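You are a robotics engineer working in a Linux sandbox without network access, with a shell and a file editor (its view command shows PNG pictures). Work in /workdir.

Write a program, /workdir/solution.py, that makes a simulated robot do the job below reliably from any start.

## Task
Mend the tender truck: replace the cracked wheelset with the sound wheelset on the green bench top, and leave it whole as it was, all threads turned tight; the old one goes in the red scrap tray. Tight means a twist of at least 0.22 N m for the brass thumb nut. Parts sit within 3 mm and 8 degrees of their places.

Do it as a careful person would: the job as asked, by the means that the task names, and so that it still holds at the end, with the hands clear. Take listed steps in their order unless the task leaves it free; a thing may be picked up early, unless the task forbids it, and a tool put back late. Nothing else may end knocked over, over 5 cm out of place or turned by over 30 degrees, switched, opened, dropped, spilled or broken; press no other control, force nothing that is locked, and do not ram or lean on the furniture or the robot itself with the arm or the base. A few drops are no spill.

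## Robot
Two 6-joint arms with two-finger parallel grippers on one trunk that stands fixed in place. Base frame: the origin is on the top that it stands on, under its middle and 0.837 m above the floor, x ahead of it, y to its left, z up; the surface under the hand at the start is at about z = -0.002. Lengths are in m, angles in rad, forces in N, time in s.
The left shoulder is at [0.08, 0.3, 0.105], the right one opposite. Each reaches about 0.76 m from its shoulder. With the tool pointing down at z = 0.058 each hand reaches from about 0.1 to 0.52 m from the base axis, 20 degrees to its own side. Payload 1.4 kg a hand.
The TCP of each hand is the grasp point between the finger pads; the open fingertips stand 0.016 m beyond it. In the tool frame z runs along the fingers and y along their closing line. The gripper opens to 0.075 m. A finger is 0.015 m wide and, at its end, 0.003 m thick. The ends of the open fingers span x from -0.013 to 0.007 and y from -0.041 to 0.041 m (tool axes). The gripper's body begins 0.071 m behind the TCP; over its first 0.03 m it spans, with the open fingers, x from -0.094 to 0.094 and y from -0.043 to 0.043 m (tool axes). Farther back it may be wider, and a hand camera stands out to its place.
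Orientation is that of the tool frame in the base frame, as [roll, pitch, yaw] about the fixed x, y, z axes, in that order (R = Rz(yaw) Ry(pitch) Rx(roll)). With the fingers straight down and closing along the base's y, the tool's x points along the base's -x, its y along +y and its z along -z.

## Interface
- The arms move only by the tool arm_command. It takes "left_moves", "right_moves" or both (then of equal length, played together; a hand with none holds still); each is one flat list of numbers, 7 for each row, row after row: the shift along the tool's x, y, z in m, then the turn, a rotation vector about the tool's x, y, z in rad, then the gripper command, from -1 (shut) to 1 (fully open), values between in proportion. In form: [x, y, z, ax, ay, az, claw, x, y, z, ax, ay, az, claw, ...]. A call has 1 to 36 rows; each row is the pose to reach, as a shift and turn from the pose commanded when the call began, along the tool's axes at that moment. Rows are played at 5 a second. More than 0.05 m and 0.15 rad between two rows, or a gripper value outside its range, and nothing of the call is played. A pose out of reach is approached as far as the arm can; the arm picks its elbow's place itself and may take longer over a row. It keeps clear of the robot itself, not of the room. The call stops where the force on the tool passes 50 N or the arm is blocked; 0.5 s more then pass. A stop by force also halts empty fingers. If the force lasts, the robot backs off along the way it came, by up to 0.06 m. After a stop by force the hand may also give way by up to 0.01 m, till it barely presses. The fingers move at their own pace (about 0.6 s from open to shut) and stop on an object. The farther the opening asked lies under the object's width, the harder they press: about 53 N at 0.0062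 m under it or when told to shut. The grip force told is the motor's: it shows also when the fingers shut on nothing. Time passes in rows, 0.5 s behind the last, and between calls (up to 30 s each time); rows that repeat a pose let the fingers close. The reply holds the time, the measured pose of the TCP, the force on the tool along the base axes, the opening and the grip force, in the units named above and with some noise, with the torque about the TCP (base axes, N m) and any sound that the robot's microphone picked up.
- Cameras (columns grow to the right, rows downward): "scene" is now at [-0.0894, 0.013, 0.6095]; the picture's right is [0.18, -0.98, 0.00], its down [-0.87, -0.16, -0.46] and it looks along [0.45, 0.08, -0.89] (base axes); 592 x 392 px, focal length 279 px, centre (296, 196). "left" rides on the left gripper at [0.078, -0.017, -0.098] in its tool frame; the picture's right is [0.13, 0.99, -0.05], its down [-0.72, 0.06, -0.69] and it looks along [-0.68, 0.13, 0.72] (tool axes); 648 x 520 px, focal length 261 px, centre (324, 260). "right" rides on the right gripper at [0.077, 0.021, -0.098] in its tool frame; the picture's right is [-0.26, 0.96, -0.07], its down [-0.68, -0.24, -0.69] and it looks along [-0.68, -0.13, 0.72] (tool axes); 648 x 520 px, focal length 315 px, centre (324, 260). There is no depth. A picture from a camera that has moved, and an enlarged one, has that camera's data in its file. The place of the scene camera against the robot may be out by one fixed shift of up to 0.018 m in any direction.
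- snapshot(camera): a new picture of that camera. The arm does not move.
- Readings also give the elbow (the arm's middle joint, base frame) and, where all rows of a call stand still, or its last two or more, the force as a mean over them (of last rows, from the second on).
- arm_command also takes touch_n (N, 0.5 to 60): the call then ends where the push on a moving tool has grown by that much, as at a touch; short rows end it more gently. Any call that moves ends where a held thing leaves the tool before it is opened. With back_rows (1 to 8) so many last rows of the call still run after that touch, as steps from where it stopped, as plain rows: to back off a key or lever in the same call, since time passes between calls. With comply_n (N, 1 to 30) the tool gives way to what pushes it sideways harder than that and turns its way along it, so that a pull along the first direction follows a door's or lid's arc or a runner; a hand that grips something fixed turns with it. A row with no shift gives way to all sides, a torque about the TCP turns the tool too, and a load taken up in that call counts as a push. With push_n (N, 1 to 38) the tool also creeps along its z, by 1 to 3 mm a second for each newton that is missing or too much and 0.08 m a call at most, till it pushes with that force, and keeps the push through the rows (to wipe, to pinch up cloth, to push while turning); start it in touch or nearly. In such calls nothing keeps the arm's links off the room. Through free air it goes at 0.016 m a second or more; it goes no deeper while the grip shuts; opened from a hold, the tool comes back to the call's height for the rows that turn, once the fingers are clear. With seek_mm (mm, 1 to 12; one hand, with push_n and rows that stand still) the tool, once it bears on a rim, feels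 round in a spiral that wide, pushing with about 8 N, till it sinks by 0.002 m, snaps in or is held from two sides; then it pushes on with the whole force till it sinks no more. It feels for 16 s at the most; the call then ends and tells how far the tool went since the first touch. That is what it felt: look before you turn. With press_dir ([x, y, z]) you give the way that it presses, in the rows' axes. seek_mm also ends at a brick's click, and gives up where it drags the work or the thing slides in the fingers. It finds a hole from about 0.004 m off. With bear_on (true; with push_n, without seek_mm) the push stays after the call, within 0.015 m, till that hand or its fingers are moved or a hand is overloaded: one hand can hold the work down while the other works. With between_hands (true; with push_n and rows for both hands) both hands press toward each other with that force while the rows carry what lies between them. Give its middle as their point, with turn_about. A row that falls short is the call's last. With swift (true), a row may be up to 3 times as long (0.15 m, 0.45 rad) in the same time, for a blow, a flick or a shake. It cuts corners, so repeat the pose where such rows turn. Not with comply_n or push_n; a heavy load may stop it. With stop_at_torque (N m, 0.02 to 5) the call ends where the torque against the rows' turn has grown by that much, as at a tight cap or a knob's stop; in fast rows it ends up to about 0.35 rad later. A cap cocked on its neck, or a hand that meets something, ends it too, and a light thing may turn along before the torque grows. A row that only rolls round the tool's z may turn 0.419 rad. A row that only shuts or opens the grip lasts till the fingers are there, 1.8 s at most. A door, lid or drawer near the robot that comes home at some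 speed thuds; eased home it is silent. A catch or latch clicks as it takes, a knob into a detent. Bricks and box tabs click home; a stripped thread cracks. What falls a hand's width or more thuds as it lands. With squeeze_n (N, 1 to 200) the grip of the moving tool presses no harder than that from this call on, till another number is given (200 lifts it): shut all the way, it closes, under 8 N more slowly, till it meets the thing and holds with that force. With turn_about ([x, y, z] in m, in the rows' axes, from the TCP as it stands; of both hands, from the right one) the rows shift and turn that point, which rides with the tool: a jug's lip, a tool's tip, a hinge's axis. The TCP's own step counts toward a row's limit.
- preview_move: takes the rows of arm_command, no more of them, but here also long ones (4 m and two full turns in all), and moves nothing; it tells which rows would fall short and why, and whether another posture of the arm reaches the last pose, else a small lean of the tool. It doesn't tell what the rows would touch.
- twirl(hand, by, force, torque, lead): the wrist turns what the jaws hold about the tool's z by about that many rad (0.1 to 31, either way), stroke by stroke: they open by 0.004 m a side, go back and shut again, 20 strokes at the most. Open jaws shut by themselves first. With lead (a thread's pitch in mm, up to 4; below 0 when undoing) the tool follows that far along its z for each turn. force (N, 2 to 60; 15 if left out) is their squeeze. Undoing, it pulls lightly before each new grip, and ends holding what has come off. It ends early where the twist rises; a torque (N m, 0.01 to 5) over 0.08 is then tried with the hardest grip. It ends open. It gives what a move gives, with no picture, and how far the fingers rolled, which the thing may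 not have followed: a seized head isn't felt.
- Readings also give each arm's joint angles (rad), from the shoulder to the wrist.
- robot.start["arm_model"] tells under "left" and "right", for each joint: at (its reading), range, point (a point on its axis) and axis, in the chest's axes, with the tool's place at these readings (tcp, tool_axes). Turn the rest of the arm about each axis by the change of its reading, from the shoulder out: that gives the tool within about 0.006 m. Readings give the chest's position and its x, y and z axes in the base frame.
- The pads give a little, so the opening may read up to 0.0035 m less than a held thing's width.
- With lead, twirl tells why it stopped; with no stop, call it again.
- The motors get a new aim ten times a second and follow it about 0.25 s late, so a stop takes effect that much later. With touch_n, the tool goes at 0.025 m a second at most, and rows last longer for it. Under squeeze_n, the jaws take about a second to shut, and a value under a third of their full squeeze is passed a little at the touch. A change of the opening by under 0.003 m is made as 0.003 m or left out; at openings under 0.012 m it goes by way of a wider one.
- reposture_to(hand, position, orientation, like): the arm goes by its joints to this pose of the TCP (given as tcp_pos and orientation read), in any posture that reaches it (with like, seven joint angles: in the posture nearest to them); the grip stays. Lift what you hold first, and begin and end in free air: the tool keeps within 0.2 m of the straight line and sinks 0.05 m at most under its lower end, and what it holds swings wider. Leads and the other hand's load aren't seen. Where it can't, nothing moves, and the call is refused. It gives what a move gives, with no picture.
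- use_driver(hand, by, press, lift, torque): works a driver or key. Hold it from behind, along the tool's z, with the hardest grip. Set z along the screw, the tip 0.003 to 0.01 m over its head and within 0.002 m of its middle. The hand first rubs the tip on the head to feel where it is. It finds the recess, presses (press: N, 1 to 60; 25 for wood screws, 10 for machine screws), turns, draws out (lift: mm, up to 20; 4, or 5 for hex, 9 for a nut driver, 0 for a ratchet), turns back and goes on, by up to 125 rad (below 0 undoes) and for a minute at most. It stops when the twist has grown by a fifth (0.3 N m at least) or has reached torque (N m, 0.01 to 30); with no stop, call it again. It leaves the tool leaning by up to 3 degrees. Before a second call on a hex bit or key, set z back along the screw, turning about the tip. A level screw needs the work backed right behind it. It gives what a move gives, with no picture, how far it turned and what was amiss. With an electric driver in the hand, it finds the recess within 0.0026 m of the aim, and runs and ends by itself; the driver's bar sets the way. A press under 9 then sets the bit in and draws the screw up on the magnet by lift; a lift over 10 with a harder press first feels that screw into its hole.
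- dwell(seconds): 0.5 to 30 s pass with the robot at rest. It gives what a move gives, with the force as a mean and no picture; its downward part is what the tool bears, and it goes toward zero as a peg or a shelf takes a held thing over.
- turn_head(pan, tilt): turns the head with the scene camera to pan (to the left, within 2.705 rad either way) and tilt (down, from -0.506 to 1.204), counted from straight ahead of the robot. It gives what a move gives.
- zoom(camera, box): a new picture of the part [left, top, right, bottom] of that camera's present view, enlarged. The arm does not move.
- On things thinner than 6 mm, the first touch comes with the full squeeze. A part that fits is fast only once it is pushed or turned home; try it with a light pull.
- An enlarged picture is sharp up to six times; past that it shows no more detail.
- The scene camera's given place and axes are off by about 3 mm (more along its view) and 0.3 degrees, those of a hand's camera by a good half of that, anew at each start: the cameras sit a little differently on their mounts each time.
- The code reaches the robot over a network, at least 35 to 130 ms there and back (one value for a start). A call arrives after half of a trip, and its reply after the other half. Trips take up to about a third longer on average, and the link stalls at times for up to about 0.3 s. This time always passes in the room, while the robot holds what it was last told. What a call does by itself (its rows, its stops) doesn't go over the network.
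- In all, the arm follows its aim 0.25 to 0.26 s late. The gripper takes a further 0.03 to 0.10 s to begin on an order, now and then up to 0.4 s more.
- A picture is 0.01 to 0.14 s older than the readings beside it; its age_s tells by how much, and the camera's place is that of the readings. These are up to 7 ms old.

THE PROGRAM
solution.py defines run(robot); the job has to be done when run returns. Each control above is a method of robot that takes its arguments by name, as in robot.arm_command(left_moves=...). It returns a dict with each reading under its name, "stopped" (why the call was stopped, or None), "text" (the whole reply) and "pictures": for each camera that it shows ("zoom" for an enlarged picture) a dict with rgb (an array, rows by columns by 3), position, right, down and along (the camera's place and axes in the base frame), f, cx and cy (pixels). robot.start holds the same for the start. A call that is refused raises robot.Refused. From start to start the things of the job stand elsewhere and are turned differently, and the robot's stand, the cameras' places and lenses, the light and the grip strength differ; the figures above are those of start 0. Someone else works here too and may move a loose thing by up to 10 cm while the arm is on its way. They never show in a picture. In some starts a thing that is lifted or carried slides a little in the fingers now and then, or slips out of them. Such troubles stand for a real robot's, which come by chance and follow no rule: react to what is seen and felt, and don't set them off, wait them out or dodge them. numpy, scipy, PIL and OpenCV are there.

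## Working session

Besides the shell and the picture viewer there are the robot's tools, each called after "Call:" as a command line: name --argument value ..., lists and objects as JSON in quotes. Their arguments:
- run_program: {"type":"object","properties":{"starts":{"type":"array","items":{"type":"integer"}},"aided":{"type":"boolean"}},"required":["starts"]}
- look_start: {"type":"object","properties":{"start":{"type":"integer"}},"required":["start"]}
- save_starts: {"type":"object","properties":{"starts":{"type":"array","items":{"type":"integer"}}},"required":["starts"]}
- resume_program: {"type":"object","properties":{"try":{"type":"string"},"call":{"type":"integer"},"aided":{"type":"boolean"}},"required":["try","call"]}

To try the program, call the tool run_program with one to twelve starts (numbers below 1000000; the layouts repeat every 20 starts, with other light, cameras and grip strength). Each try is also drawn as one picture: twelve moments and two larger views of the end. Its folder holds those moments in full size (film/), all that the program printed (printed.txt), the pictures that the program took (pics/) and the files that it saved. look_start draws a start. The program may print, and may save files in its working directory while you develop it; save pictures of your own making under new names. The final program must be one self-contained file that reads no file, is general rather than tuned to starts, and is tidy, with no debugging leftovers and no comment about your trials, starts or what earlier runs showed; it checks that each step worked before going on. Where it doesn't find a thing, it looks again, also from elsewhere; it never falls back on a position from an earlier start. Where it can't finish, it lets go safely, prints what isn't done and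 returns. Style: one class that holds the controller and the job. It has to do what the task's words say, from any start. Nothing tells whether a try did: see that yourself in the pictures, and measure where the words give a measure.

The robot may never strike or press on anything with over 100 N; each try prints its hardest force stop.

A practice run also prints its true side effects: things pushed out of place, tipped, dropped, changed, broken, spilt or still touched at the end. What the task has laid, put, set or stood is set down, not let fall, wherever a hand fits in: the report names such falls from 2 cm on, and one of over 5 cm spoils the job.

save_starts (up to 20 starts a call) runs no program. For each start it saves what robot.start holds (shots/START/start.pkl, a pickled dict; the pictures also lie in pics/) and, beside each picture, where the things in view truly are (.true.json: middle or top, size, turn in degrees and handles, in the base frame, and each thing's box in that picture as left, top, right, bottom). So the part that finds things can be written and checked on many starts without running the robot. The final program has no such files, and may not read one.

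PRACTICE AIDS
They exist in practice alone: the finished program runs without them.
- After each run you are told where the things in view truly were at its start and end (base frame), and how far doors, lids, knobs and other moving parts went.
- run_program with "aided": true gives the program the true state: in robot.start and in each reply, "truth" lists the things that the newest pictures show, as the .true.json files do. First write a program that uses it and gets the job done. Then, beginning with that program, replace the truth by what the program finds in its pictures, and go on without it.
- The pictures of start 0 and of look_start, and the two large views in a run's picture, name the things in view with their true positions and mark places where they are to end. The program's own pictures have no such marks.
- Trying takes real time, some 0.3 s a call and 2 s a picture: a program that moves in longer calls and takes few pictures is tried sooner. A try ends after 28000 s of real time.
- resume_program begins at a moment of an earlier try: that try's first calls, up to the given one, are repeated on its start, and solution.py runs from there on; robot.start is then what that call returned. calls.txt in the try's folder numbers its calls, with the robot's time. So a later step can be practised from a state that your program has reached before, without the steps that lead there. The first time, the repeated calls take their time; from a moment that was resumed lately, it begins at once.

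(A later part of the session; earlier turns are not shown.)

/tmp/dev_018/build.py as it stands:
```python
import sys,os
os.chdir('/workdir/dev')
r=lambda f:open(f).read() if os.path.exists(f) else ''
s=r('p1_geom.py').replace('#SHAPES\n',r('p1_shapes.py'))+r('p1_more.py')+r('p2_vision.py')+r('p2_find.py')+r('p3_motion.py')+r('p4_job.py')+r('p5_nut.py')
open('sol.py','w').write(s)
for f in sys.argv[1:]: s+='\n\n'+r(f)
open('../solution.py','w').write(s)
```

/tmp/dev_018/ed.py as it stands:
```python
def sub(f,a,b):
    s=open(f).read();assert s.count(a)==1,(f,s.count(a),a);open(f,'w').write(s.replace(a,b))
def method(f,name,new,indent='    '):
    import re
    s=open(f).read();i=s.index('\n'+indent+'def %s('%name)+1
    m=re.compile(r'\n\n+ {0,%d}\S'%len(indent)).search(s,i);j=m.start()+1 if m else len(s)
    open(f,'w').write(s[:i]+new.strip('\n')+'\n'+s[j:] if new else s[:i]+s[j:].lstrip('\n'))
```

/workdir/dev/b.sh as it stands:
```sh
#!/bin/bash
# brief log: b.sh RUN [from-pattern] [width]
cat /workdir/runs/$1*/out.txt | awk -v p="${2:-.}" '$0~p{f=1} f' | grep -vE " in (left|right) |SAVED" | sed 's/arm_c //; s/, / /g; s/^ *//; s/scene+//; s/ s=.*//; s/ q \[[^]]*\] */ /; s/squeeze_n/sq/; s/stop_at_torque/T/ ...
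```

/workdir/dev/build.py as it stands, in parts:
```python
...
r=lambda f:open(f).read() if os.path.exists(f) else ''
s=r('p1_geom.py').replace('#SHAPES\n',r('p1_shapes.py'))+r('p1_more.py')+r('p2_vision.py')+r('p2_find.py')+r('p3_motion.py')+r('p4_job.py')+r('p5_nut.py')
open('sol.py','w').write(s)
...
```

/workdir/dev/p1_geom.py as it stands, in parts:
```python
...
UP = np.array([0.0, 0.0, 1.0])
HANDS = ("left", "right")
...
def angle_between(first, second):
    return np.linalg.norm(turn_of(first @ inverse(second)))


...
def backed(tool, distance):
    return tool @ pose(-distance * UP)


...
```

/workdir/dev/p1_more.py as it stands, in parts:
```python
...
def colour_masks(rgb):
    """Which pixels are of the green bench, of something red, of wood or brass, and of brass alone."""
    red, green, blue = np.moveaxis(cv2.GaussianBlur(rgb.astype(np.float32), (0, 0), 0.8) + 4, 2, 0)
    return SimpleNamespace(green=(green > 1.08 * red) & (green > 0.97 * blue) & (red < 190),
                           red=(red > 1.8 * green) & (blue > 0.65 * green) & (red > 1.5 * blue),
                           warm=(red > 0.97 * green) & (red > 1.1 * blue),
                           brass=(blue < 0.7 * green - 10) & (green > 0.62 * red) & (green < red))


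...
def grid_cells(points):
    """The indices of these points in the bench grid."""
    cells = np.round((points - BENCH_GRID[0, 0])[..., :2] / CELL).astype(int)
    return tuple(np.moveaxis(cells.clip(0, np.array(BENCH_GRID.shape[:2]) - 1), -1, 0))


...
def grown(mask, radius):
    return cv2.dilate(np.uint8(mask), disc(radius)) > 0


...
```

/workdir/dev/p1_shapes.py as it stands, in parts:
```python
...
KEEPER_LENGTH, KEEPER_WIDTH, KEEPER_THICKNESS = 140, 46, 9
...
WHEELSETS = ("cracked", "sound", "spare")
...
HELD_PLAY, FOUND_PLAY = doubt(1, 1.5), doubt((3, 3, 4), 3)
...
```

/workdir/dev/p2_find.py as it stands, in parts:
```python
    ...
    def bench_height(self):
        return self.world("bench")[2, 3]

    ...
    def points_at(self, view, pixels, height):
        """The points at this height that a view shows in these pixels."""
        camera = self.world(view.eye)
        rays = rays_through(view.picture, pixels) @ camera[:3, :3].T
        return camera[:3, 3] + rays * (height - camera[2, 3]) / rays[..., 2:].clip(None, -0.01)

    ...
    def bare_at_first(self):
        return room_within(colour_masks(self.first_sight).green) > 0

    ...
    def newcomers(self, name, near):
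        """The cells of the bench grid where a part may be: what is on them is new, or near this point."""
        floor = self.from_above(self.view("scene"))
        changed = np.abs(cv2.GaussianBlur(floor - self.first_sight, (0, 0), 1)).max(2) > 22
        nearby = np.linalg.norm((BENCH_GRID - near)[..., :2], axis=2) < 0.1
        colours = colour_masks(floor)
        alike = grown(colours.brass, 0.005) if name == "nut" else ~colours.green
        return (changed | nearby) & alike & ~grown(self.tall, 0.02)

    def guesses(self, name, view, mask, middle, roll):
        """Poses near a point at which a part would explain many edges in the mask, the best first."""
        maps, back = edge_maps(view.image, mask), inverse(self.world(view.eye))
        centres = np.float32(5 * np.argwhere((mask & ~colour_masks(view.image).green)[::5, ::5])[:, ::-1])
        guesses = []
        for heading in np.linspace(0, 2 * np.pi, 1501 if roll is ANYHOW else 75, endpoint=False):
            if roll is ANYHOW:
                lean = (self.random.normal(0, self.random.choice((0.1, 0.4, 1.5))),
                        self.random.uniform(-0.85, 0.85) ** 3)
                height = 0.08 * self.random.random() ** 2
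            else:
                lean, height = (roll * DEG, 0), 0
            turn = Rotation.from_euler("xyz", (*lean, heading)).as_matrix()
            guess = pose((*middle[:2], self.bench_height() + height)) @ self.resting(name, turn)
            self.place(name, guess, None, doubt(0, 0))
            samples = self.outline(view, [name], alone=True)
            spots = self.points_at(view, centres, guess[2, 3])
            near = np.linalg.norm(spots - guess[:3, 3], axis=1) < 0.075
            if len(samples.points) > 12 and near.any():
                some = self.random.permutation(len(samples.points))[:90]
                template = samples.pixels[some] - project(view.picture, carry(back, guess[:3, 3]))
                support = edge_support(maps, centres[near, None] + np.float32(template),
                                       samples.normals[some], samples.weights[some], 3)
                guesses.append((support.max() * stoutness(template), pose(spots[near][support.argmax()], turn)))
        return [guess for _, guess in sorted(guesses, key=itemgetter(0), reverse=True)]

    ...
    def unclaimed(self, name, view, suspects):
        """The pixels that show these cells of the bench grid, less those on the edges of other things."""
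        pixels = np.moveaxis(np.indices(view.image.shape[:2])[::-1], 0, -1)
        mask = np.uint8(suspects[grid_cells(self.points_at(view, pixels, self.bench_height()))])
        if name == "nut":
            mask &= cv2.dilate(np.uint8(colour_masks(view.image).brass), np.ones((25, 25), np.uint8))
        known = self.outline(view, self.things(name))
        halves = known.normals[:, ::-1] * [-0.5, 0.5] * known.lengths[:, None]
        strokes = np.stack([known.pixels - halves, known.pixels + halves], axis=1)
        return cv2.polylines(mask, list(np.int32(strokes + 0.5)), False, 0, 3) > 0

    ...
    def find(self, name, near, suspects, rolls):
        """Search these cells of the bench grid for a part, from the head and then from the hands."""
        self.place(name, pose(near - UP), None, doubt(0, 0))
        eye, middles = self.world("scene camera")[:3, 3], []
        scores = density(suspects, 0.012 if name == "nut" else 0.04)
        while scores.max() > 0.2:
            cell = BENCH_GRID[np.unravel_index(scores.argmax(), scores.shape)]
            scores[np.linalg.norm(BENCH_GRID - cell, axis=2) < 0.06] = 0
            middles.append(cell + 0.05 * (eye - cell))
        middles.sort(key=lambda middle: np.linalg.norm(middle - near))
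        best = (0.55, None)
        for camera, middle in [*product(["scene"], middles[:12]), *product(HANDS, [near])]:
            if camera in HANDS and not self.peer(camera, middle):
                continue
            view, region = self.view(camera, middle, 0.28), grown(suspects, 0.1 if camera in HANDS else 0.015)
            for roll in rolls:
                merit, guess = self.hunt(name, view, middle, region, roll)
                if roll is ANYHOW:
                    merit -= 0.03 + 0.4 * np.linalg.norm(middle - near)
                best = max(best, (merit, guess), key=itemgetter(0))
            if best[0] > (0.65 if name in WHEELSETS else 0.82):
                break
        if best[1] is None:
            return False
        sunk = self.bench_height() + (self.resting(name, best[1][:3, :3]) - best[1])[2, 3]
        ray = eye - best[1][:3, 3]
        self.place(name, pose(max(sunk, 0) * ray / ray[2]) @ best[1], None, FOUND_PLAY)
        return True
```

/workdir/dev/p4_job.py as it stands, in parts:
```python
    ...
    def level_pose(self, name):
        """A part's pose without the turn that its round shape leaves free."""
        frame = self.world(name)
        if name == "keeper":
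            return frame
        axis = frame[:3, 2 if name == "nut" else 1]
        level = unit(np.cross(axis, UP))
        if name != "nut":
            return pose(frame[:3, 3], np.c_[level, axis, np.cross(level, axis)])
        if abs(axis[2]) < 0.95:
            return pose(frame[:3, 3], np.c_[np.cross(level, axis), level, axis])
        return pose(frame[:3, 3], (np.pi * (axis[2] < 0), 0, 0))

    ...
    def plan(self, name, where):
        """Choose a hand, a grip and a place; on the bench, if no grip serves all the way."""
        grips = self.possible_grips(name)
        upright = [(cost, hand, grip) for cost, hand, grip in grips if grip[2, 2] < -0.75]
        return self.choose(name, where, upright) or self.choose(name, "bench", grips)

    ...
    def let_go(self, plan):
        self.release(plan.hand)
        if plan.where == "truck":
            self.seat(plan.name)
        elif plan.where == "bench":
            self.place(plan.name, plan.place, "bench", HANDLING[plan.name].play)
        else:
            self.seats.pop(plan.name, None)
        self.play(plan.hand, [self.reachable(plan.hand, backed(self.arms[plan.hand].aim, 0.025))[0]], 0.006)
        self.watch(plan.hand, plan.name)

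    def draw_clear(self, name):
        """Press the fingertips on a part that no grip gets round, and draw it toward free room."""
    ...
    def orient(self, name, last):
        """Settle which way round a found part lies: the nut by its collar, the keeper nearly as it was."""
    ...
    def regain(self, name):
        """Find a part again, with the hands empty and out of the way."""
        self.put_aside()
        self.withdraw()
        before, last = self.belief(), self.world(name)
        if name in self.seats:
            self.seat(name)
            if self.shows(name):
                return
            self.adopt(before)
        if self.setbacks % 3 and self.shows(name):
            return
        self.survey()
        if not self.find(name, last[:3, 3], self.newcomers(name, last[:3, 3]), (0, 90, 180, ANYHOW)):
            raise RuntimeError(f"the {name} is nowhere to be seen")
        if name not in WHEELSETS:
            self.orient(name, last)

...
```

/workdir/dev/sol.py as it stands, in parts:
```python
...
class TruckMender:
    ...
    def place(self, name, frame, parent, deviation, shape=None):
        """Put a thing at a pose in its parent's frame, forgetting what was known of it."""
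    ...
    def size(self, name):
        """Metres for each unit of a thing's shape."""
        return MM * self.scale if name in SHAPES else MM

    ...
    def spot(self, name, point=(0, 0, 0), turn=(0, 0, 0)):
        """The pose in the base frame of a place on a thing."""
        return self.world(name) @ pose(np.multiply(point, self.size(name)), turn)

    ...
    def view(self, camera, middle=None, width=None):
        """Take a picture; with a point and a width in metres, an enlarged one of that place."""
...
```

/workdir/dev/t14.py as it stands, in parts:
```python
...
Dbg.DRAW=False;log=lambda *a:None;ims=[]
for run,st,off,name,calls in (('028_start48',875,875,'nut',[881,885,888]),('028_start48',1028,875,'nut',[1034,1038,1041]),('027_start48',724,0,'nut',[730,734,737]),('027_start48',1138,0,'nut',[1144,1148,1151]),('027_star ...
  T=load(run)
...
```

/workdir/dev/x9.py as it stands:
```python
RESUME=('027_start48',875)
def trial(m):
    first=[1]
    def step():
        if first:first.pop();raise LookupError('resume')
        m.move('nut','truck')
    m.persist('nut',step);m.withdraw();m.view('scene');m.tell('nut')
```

View /tmp/a.png

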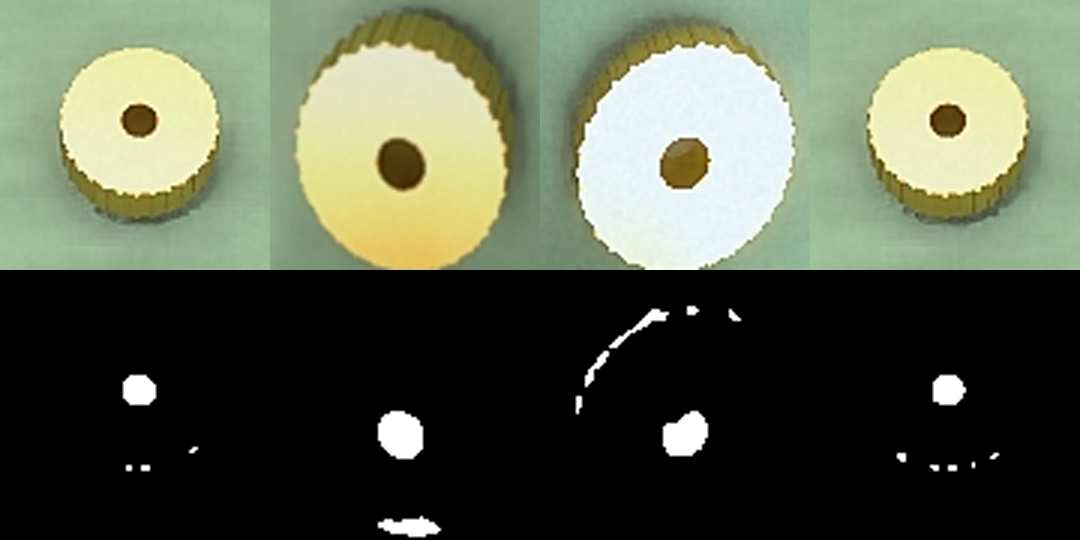

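```bash
cd /workdir/dev && cat > e.py <<'E'
from ed import *
f='p2_find.py'
sub(f,'''        alike = grown(colours.brass, 0.005) if name == "nut" else ~colours.green
''','''        alike = ~colours.green
        if name == "nut":
            alike = alike & self.bare_at_first() | grown(colours.brass, 0.005)
''')
sub(f,'''        mask = np.uint8(suspects[grid_cells(self.points_at(view, pixels, self.bench_height()))])
        if name == "nut":
            mask &= cv2.dilate(np.uint8(colour_masks(view.image).brass), np.ones((25, 25), np.uint8))
''','''        cells = grid_cells(self.points_at(view, pixels, self.bench_height()))
        mask = np.uint8(suspects[cells])
        if name == "nut":
            brass = cv2.dilate(np.uint8(colour_masks(view.image).brass), np.ones((41, 41), np.uint8))
            mask &= brass | self.bare_at_first()[cells]
''')
sub('p1_more.py','(green > 0.62 * red) & (green < red))','(green > 0.62 * red) & (green < 1.12 * red))')
E
python3 e.py; python3 build.py; sed -i "s/,('023_start33',125,0,'nut',\[131\])//" t14.py;  OMP_NUM_THREADS=1 python3 t14.py
```

```text
028_start48 881 scene ['0.84', '0.51', '0.96', '0.96'] 15s [301.2, -105.4, 7.7] 179.9 [([0.302, -0.105, 0.006], 180)]
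028_start48 885 left ['0.82', '0.50', '0.92', '0.92'] 20s [298.5, -102.6, 8.0] 179.8 [([0.302, -0.105, 0.006], 180)]
028_start48 888 right ['0.81', '0.46', '0.92', '0.83'] 18s [295.1, -102.2, 7.8] 179.7 [([0.302, -0.105, 0.006], 180)]
028_start48 1034 scene ['0.48', '0.79', '0.49', '0.80'] 15s [138.0, -11.2, 14.5] 89.9 [([0.139, -0.011, 0.012], 90)]
028_start48 1038 left ['0.43', '0.88', '0.43', '0.90'] 19s [144.2, 1.1, 13.6] 89.7 [([0.139, -0.011, 0.012], 90)]
028_start48 1041 right ['0.56', '0.89', '0.55', '0.91'] 19s [129.8, -1.2, 13.5] 89.6 [([0.139, -0.011, 0.012], 90)]
027_start48 730 scene ['0.00', '0.00', '0.00', '0.87'] 8s [279.8, 102.3, 84.9] 86.5 [([0.286, 0.104, 0.076], 90)]
027_start48 734 left ['0.00', '0.00', '0.00', '0.87'] 9s [285.3, 101.9, 77.0] 89.5 [([0.286, 0.104, 0.076], 90)]
027_start48 737 right ['0.00', '0.00', '0.00', '0.90'] 10s [288.0, 106.8, 75.7] 89.6 [([0.286, 0.104, 0.076], 90)]
027_start48 1144 scene ['0.91', '0.40', '0.54', '0.94'] 14s [150.0, -1.7, 11.6] 0.9 [([0.152, -0.002, 0.006], 0)]
027_start48 1148 left ['0.91', '0.33', '0.52', '0.76'] 18s [152.5, 7.3, 8.1] 0.2 [([0.152, -0.002, 0.006], 0)]
027_start48 1151 right ['0.89', '0.34', '0.51', '0.90'] 18s [149.6, 2.4, 8.0] 0.3 [([0.152, -0.002, 0.006], 0)]
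027_start48 1279 scene ['0.91', '0.36', '0.55', '0.94'] 13s [151.2, -1.8, 8.6] 0.3 [([0.152, -0.002, 0.006], 0)]
```

View /tmp/a.png

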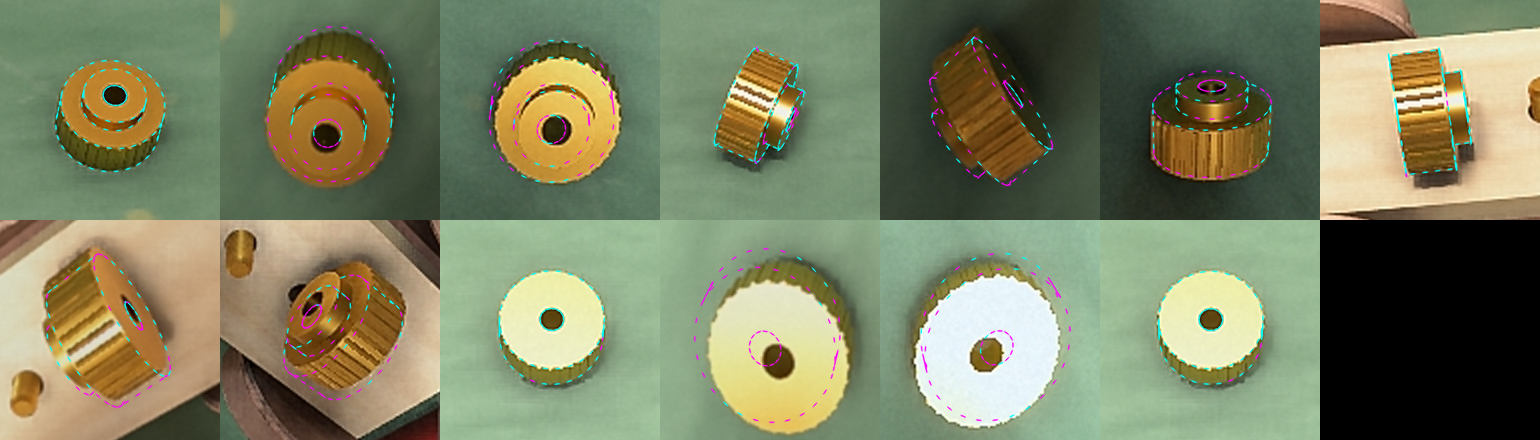

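```bash
cd /workdir/dev && cat > e.py <<'E'
from ed import *
f='p2_find.py'
sub(f,'''                lean = (self.random.normal(0, self.random.choice((0.1, 0.4, 1.5))),
                        self.random.uniform(-0.85, 0.85) ** 3)
''','''                lies = [(0, 0.1), (0, 0.4), (np.pi, 0.1), (np.pi, 0.4), (np.pi / 2, 0.1), (np.pi / 2, 0.7)]
                lean = self.random.normal(*self.random.choice(lies)), self.random.uniform(-0.85, 0.85) ** 3
''')
sub(f,'''                best = max(best, (merit, guess), key=itemgetter(0))
            if best[0] > (0.65 if name in WHEELSETS else 0.82):''','''                best = max(best, (merit - 0.1 * (camera in HANDS), guess), key=itemgetter(0))
            if best[0] > (0.65 if name in WHEELSETS else 0.78):''')
method('p4_job.py','orient','''
    def orient_keeper(self, last):
        """Of the keeper's four poses that look alike, take the upright one that is nearest to its last."""
        alike = [backed(self.spot("keeper", KEEPER_THICKNESS / 2 * UP, turn), KEEPER_THICKNESS / 2 * self.size("keeper"))
                 for turn in np.pi * np.eye(4, 3)]
        nearest = min(alike, key=lambda frame: (frame[2, 2] < 0, angle_between(frame, last)))
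        self.place("keeper", nearest, None, FOUND_PLAY)
''')
sub('p4_job.py','''        if name not in WHEELSETS:
            self.orient(name, last)''','''        if name == "keeper":
            self.orient_keeper(last)''')
E
python3 e.py; python3 build.py dbg.py x9.py
```

```text
(no output)
```

Call:
resume_program --try "027_start48" --call 875 --aided true

```text
start 48: the program ran to its end; ended at 894 s after 368 calls; force stops 0; side effects: none; picture: runs/029_start48/film.png
truly, at the start (base frame, m): sound wheelset middle [0.29, 0.134, 0.049], turned -84.0 degrees; sound wheelset middle [0.163, -0.105, 0.027], turned 85.0 degrees; maple keeper plate middle [0.295, 0.081, 0.058], turned -84.0 degrees; brass thumb nut middle [0.295, 0.081, 0.07], turned -84.0 degrees; cracked wheelset middle [0.301, 0.028, 0.049], turned -84.0 degrees; red scrap tray top [0.279, 0.277, 0.002], turned -87.0 degrees; round smokebox front middle [0.439, -0.269, 0.019], turned -134.0 degrees; brass bell middle [0.326, -0.338, 0.022], turned -110.0 degrees; tender truck leaflet middle [0.489, 0.224, 0.11], turned -79.0 degrees; tall oak dome middle [0.309, -0.385, 0.026], turned -110.0 degrees; long dowel-hole holder middle [0.301, -0.405, 0.006], turned -110.0 degrees; red scrap tray middle [0.279, 0.277, 0.01], turned -87.0 degrees; red headlamp middle [0.291, -0.432, 0.021], turned -20.0 degrees; banded locomotive boiler middle [0.406, -0.509, 0.048], turned -97.0 degrees; walnut tender truck middle [0.295, 0.081, 0.04], turned -84.0 degrees; locomotive boiler leaflet middle [0.626, -0.481, 0.11], turned -84.0 degrees
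truly, at the end (base frame, m): sound wheelset middle [0.289, 0.134, 0.049], turned -84.0 degrees; sound wheelset middle [0.3, 0.028, 0.049], turned 96.0 degrees; maple keeper plate middle [0.295, 0.082, 0.058], turned -84.0 degrees; brass thumb nut middle [0.295, 0.081, 0.077], turned -161.0 degrees; cracked wheelset middle [0.279, 0.286, 0.027], turned -56.0 degrees; brass bell middle [0.326, -0.338, 0.022], turned -110.0 degrees; tall oak dome middle [0.309, -0.385, 0.026], turned -110.0 degrees; red scrap tray middle [0.279, 0.277, 0.01], turned -87.0 degrees; red headlamp middle [0.291, -0.432, 0.021], turned -20.0 degrees; long dowel-hole holder middle [0.301, -0.405, 0.006], turned -110.0 degrees; round smokebox front middle [0.439, -0.269, 0.019], turned -134.0 degrees; tender truck leaflet middle [0.489, 0.224, 0.11], turned -79.0 degrees; banded locomotive boiler middle [0.406, -0.509, 0.048], turned -97.0 degrees; notched wheelset holder middle [0.163, -0.105, 0.015], turned -95.0 degrees; walnut tender truck middle [0.295, 0.081, 0.04], turned -84.0 degrees; short dowel-hole holder middle [0.29, -0.627, 0.006], turned -84.0 degrees
```

```bash
cd /workdir/dev && ./b.sh 029 . 150 | grep -E "^(PLAN|TROUBLE|REGAINED|STEP|nut)" | head -60
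```

```text
TROUBLE Looking again: resume.
REGAINED None
nut [189.1 -14.0 -40.6] [175.0 40.9 0.3] | true [0.302 -0.105 0.006] 27.0 180 err [-1.0 -0.3 1.9]
STEP nut truck
PLAN nut bench right tips [0.0 0.0 8.9] head -150.0 tilt 144.0 goal [125.0 -15.0 17.1] 127.9 1.0s 85
nut [188.9 -14.2 -40.2] [175.2 40.9 0.3] | true [0.302 -0.105 0.006] 27.0 180 err [-1.2 -0.2 2.2]
nut [188.9 -14.3 -40.0] [175.1 40.9 0.5] | true [0.302 -0.105 0.006] 27.0 180 err [-1.3 -0.2 2.3]
nut [189.0 -14.0 -40.4] [-175.1 -40.9 -0.1] | true [0.302 -0.105 0.006] 27.0 180 err [-1.0 -0.2 2.0]
nut [188.4 -13.7 -33.9] [132.9 121.0 -0.0] | true [0.303 -0.105 0.012] 27.0 180 err [-1.8 0.3 2.4]
nut [78.8 -182.1 -37.9] [-0.2 -111.8 -40.3] | true [0.14 -0.015 0.012] 153.0 90 err [-12.0 6.3 2.9]
PLAN nut bench left tips [-2.9 0.0 7.4] head 0.0 tilt 66.0 goal [50.0 120.0 4.3] -53.9 0.3s 14
nut [89.4 -170.1 -48.0] [-2.4 -100.8 -46.1] | true [0.14 -0.015 0.012] 153.0 90 err [1.2 -2.6 -5.3]
TROUBLE Looking again: the nut lies otherwise than it seemed.
REGAINED None
nut [86.5 -171.1 -42.0] [49.8 -93.4 -93.1] | true [0.14 -0.015 0.012] 153.0 90 err [0.0 0.0 1.5]
STEP nut truck
PLAN nut bench right tips [-2.9 0.0 7.4] head -180.0 tilt 66.0 goal [290.0 -105.0 4.6] -143.9 0.3s 17
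nut [86.5 -171.3 -41.4] [50.1 -93.0 -92.7] | true [0.14 -0.015 0.012] 153.0 90 err [-0.3 0.0 2.0]
nut [86.5 -171.4 -41.3] [50.0 -93.2 -92.8] | true [0.14 -0.015 0.012] 153.0 90 err [-0.3 0.1 2.2]
nut [86.5 -171.2 -41.6] [50.0 -93.4 -92.8] | true [0.14 -0.015 0.012] 153.0 90 err [-0.1 0.1 1.8]
nut [85.6 -170.8 -34.5] [-25.4 -87.6 -26.9] | true [0.14 -0.014 0.017] 153.0 90 err [0.1 -0.0 3.9]
nut [187.4 -25.3 -51.7] [-15.8 -27.0 -58.5] | true [0.285 -0.107 0.006] -164.0 0 err [7.6 4.3 5.0]
PLAN nut truck left tips [-0.0 0.0 3.4] head -210.0 tilt 0.0 goal [294.5 80.9 70.9] 156.1 0.4s 50
nut [187.4 -25.3 -51.7] [-15.8 -27.0 -58.5] | true [0.285 -0.107 0.006] -164.0 0 err [7.6 4.3 5.0]
TROUBLE Looking again: the nut is not where it was.
REGAINED None
nut [188.8 -31.1 -55.4] [-0.3 -0.0 -36.1] | true [0.285 -0.107 0.006] -164.0 0 err [-0.8 0.2 2.2]
STEP nut truck
PLAN nut truck left tips [0.0 -0.0 3.4] head -60.0 tilt 0.0 goal [294.5 80.9 70.9] 6.1 0.8s 89
nut [188.7 -31.2 -55.2] [-0.3 0.1 -36.1] | true [0.285 -0.107 0.006] -164.0 0 err [-0.9 0.3 2.4]
nut [188.5 -31.5 -54.5] [-0.1 0.3 -36.1] | true [0.285 -0.107 0.006] -164.0 0 err [-1.3 0.4 3.1]
nut [188.4 -31.9 -54.0] [-0.5 0.0 -36.1] | true [0.285 -0.107 0.006] -164.0 0 err [-1.7 0.5 3.6]
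nut [188.4 -32.1 -53.9] [-0.9 -0.0 -36.1] | true [0.285 -0.107 0.006] -164.0 0 err [-1.8 0.5 3.7]
nut [188.2 -31.6 -48.4] [-1.0 -1.7 83.9] | true [0.286 -0.107 0.011] -163.0 1 err [-2.6 1.0 4.1]
nut [-0.6 3.1 31.8] [0.5 1.5 94.0] | true [0.298 0.082 0.092] -157.0 2 err [-0.6 -0.5 2.1]
nut [0.4 -0.0 23.0] [0.0 1.1 90.0] | true [0.295 0.081 0.084] -161.0 1 err [-0.6 -0.6 1.5]
nut [-0.0 -0.2 16.0] [-0.1 1.4 90.0] | true [0.295 0.081 0.077] -161.0 0 err [-1.1 -0.3 1.6]
nut [0.1 0.1 15.9] [-0.1 0.0 -0.0] | true [0.295 0.081 0.077] -161.0 0 err [-0.6 -0.2 1.5]
nut [0.1 0.1 15.9] [-0.1 0.0 -0.0] | true [0.295 0.081 0.077] -161.0 0 err [-0.6 -0.2 1.5]
```

```bash
cd /workdir/dev && cat > e.py <<'E'
from ed import *
sub('p4_job.py','''0.025))[0]], 0.006)
''','''0.025))[0]], 0.006)
        if plan.place[2, 2] < 0.99:
            raise LookupError(f"the {plan.name} was stood on a corner to turn it over")
''')
E
python3 e.py; python3 build.py dbg.py xb.py
```

```text
(no output)
```

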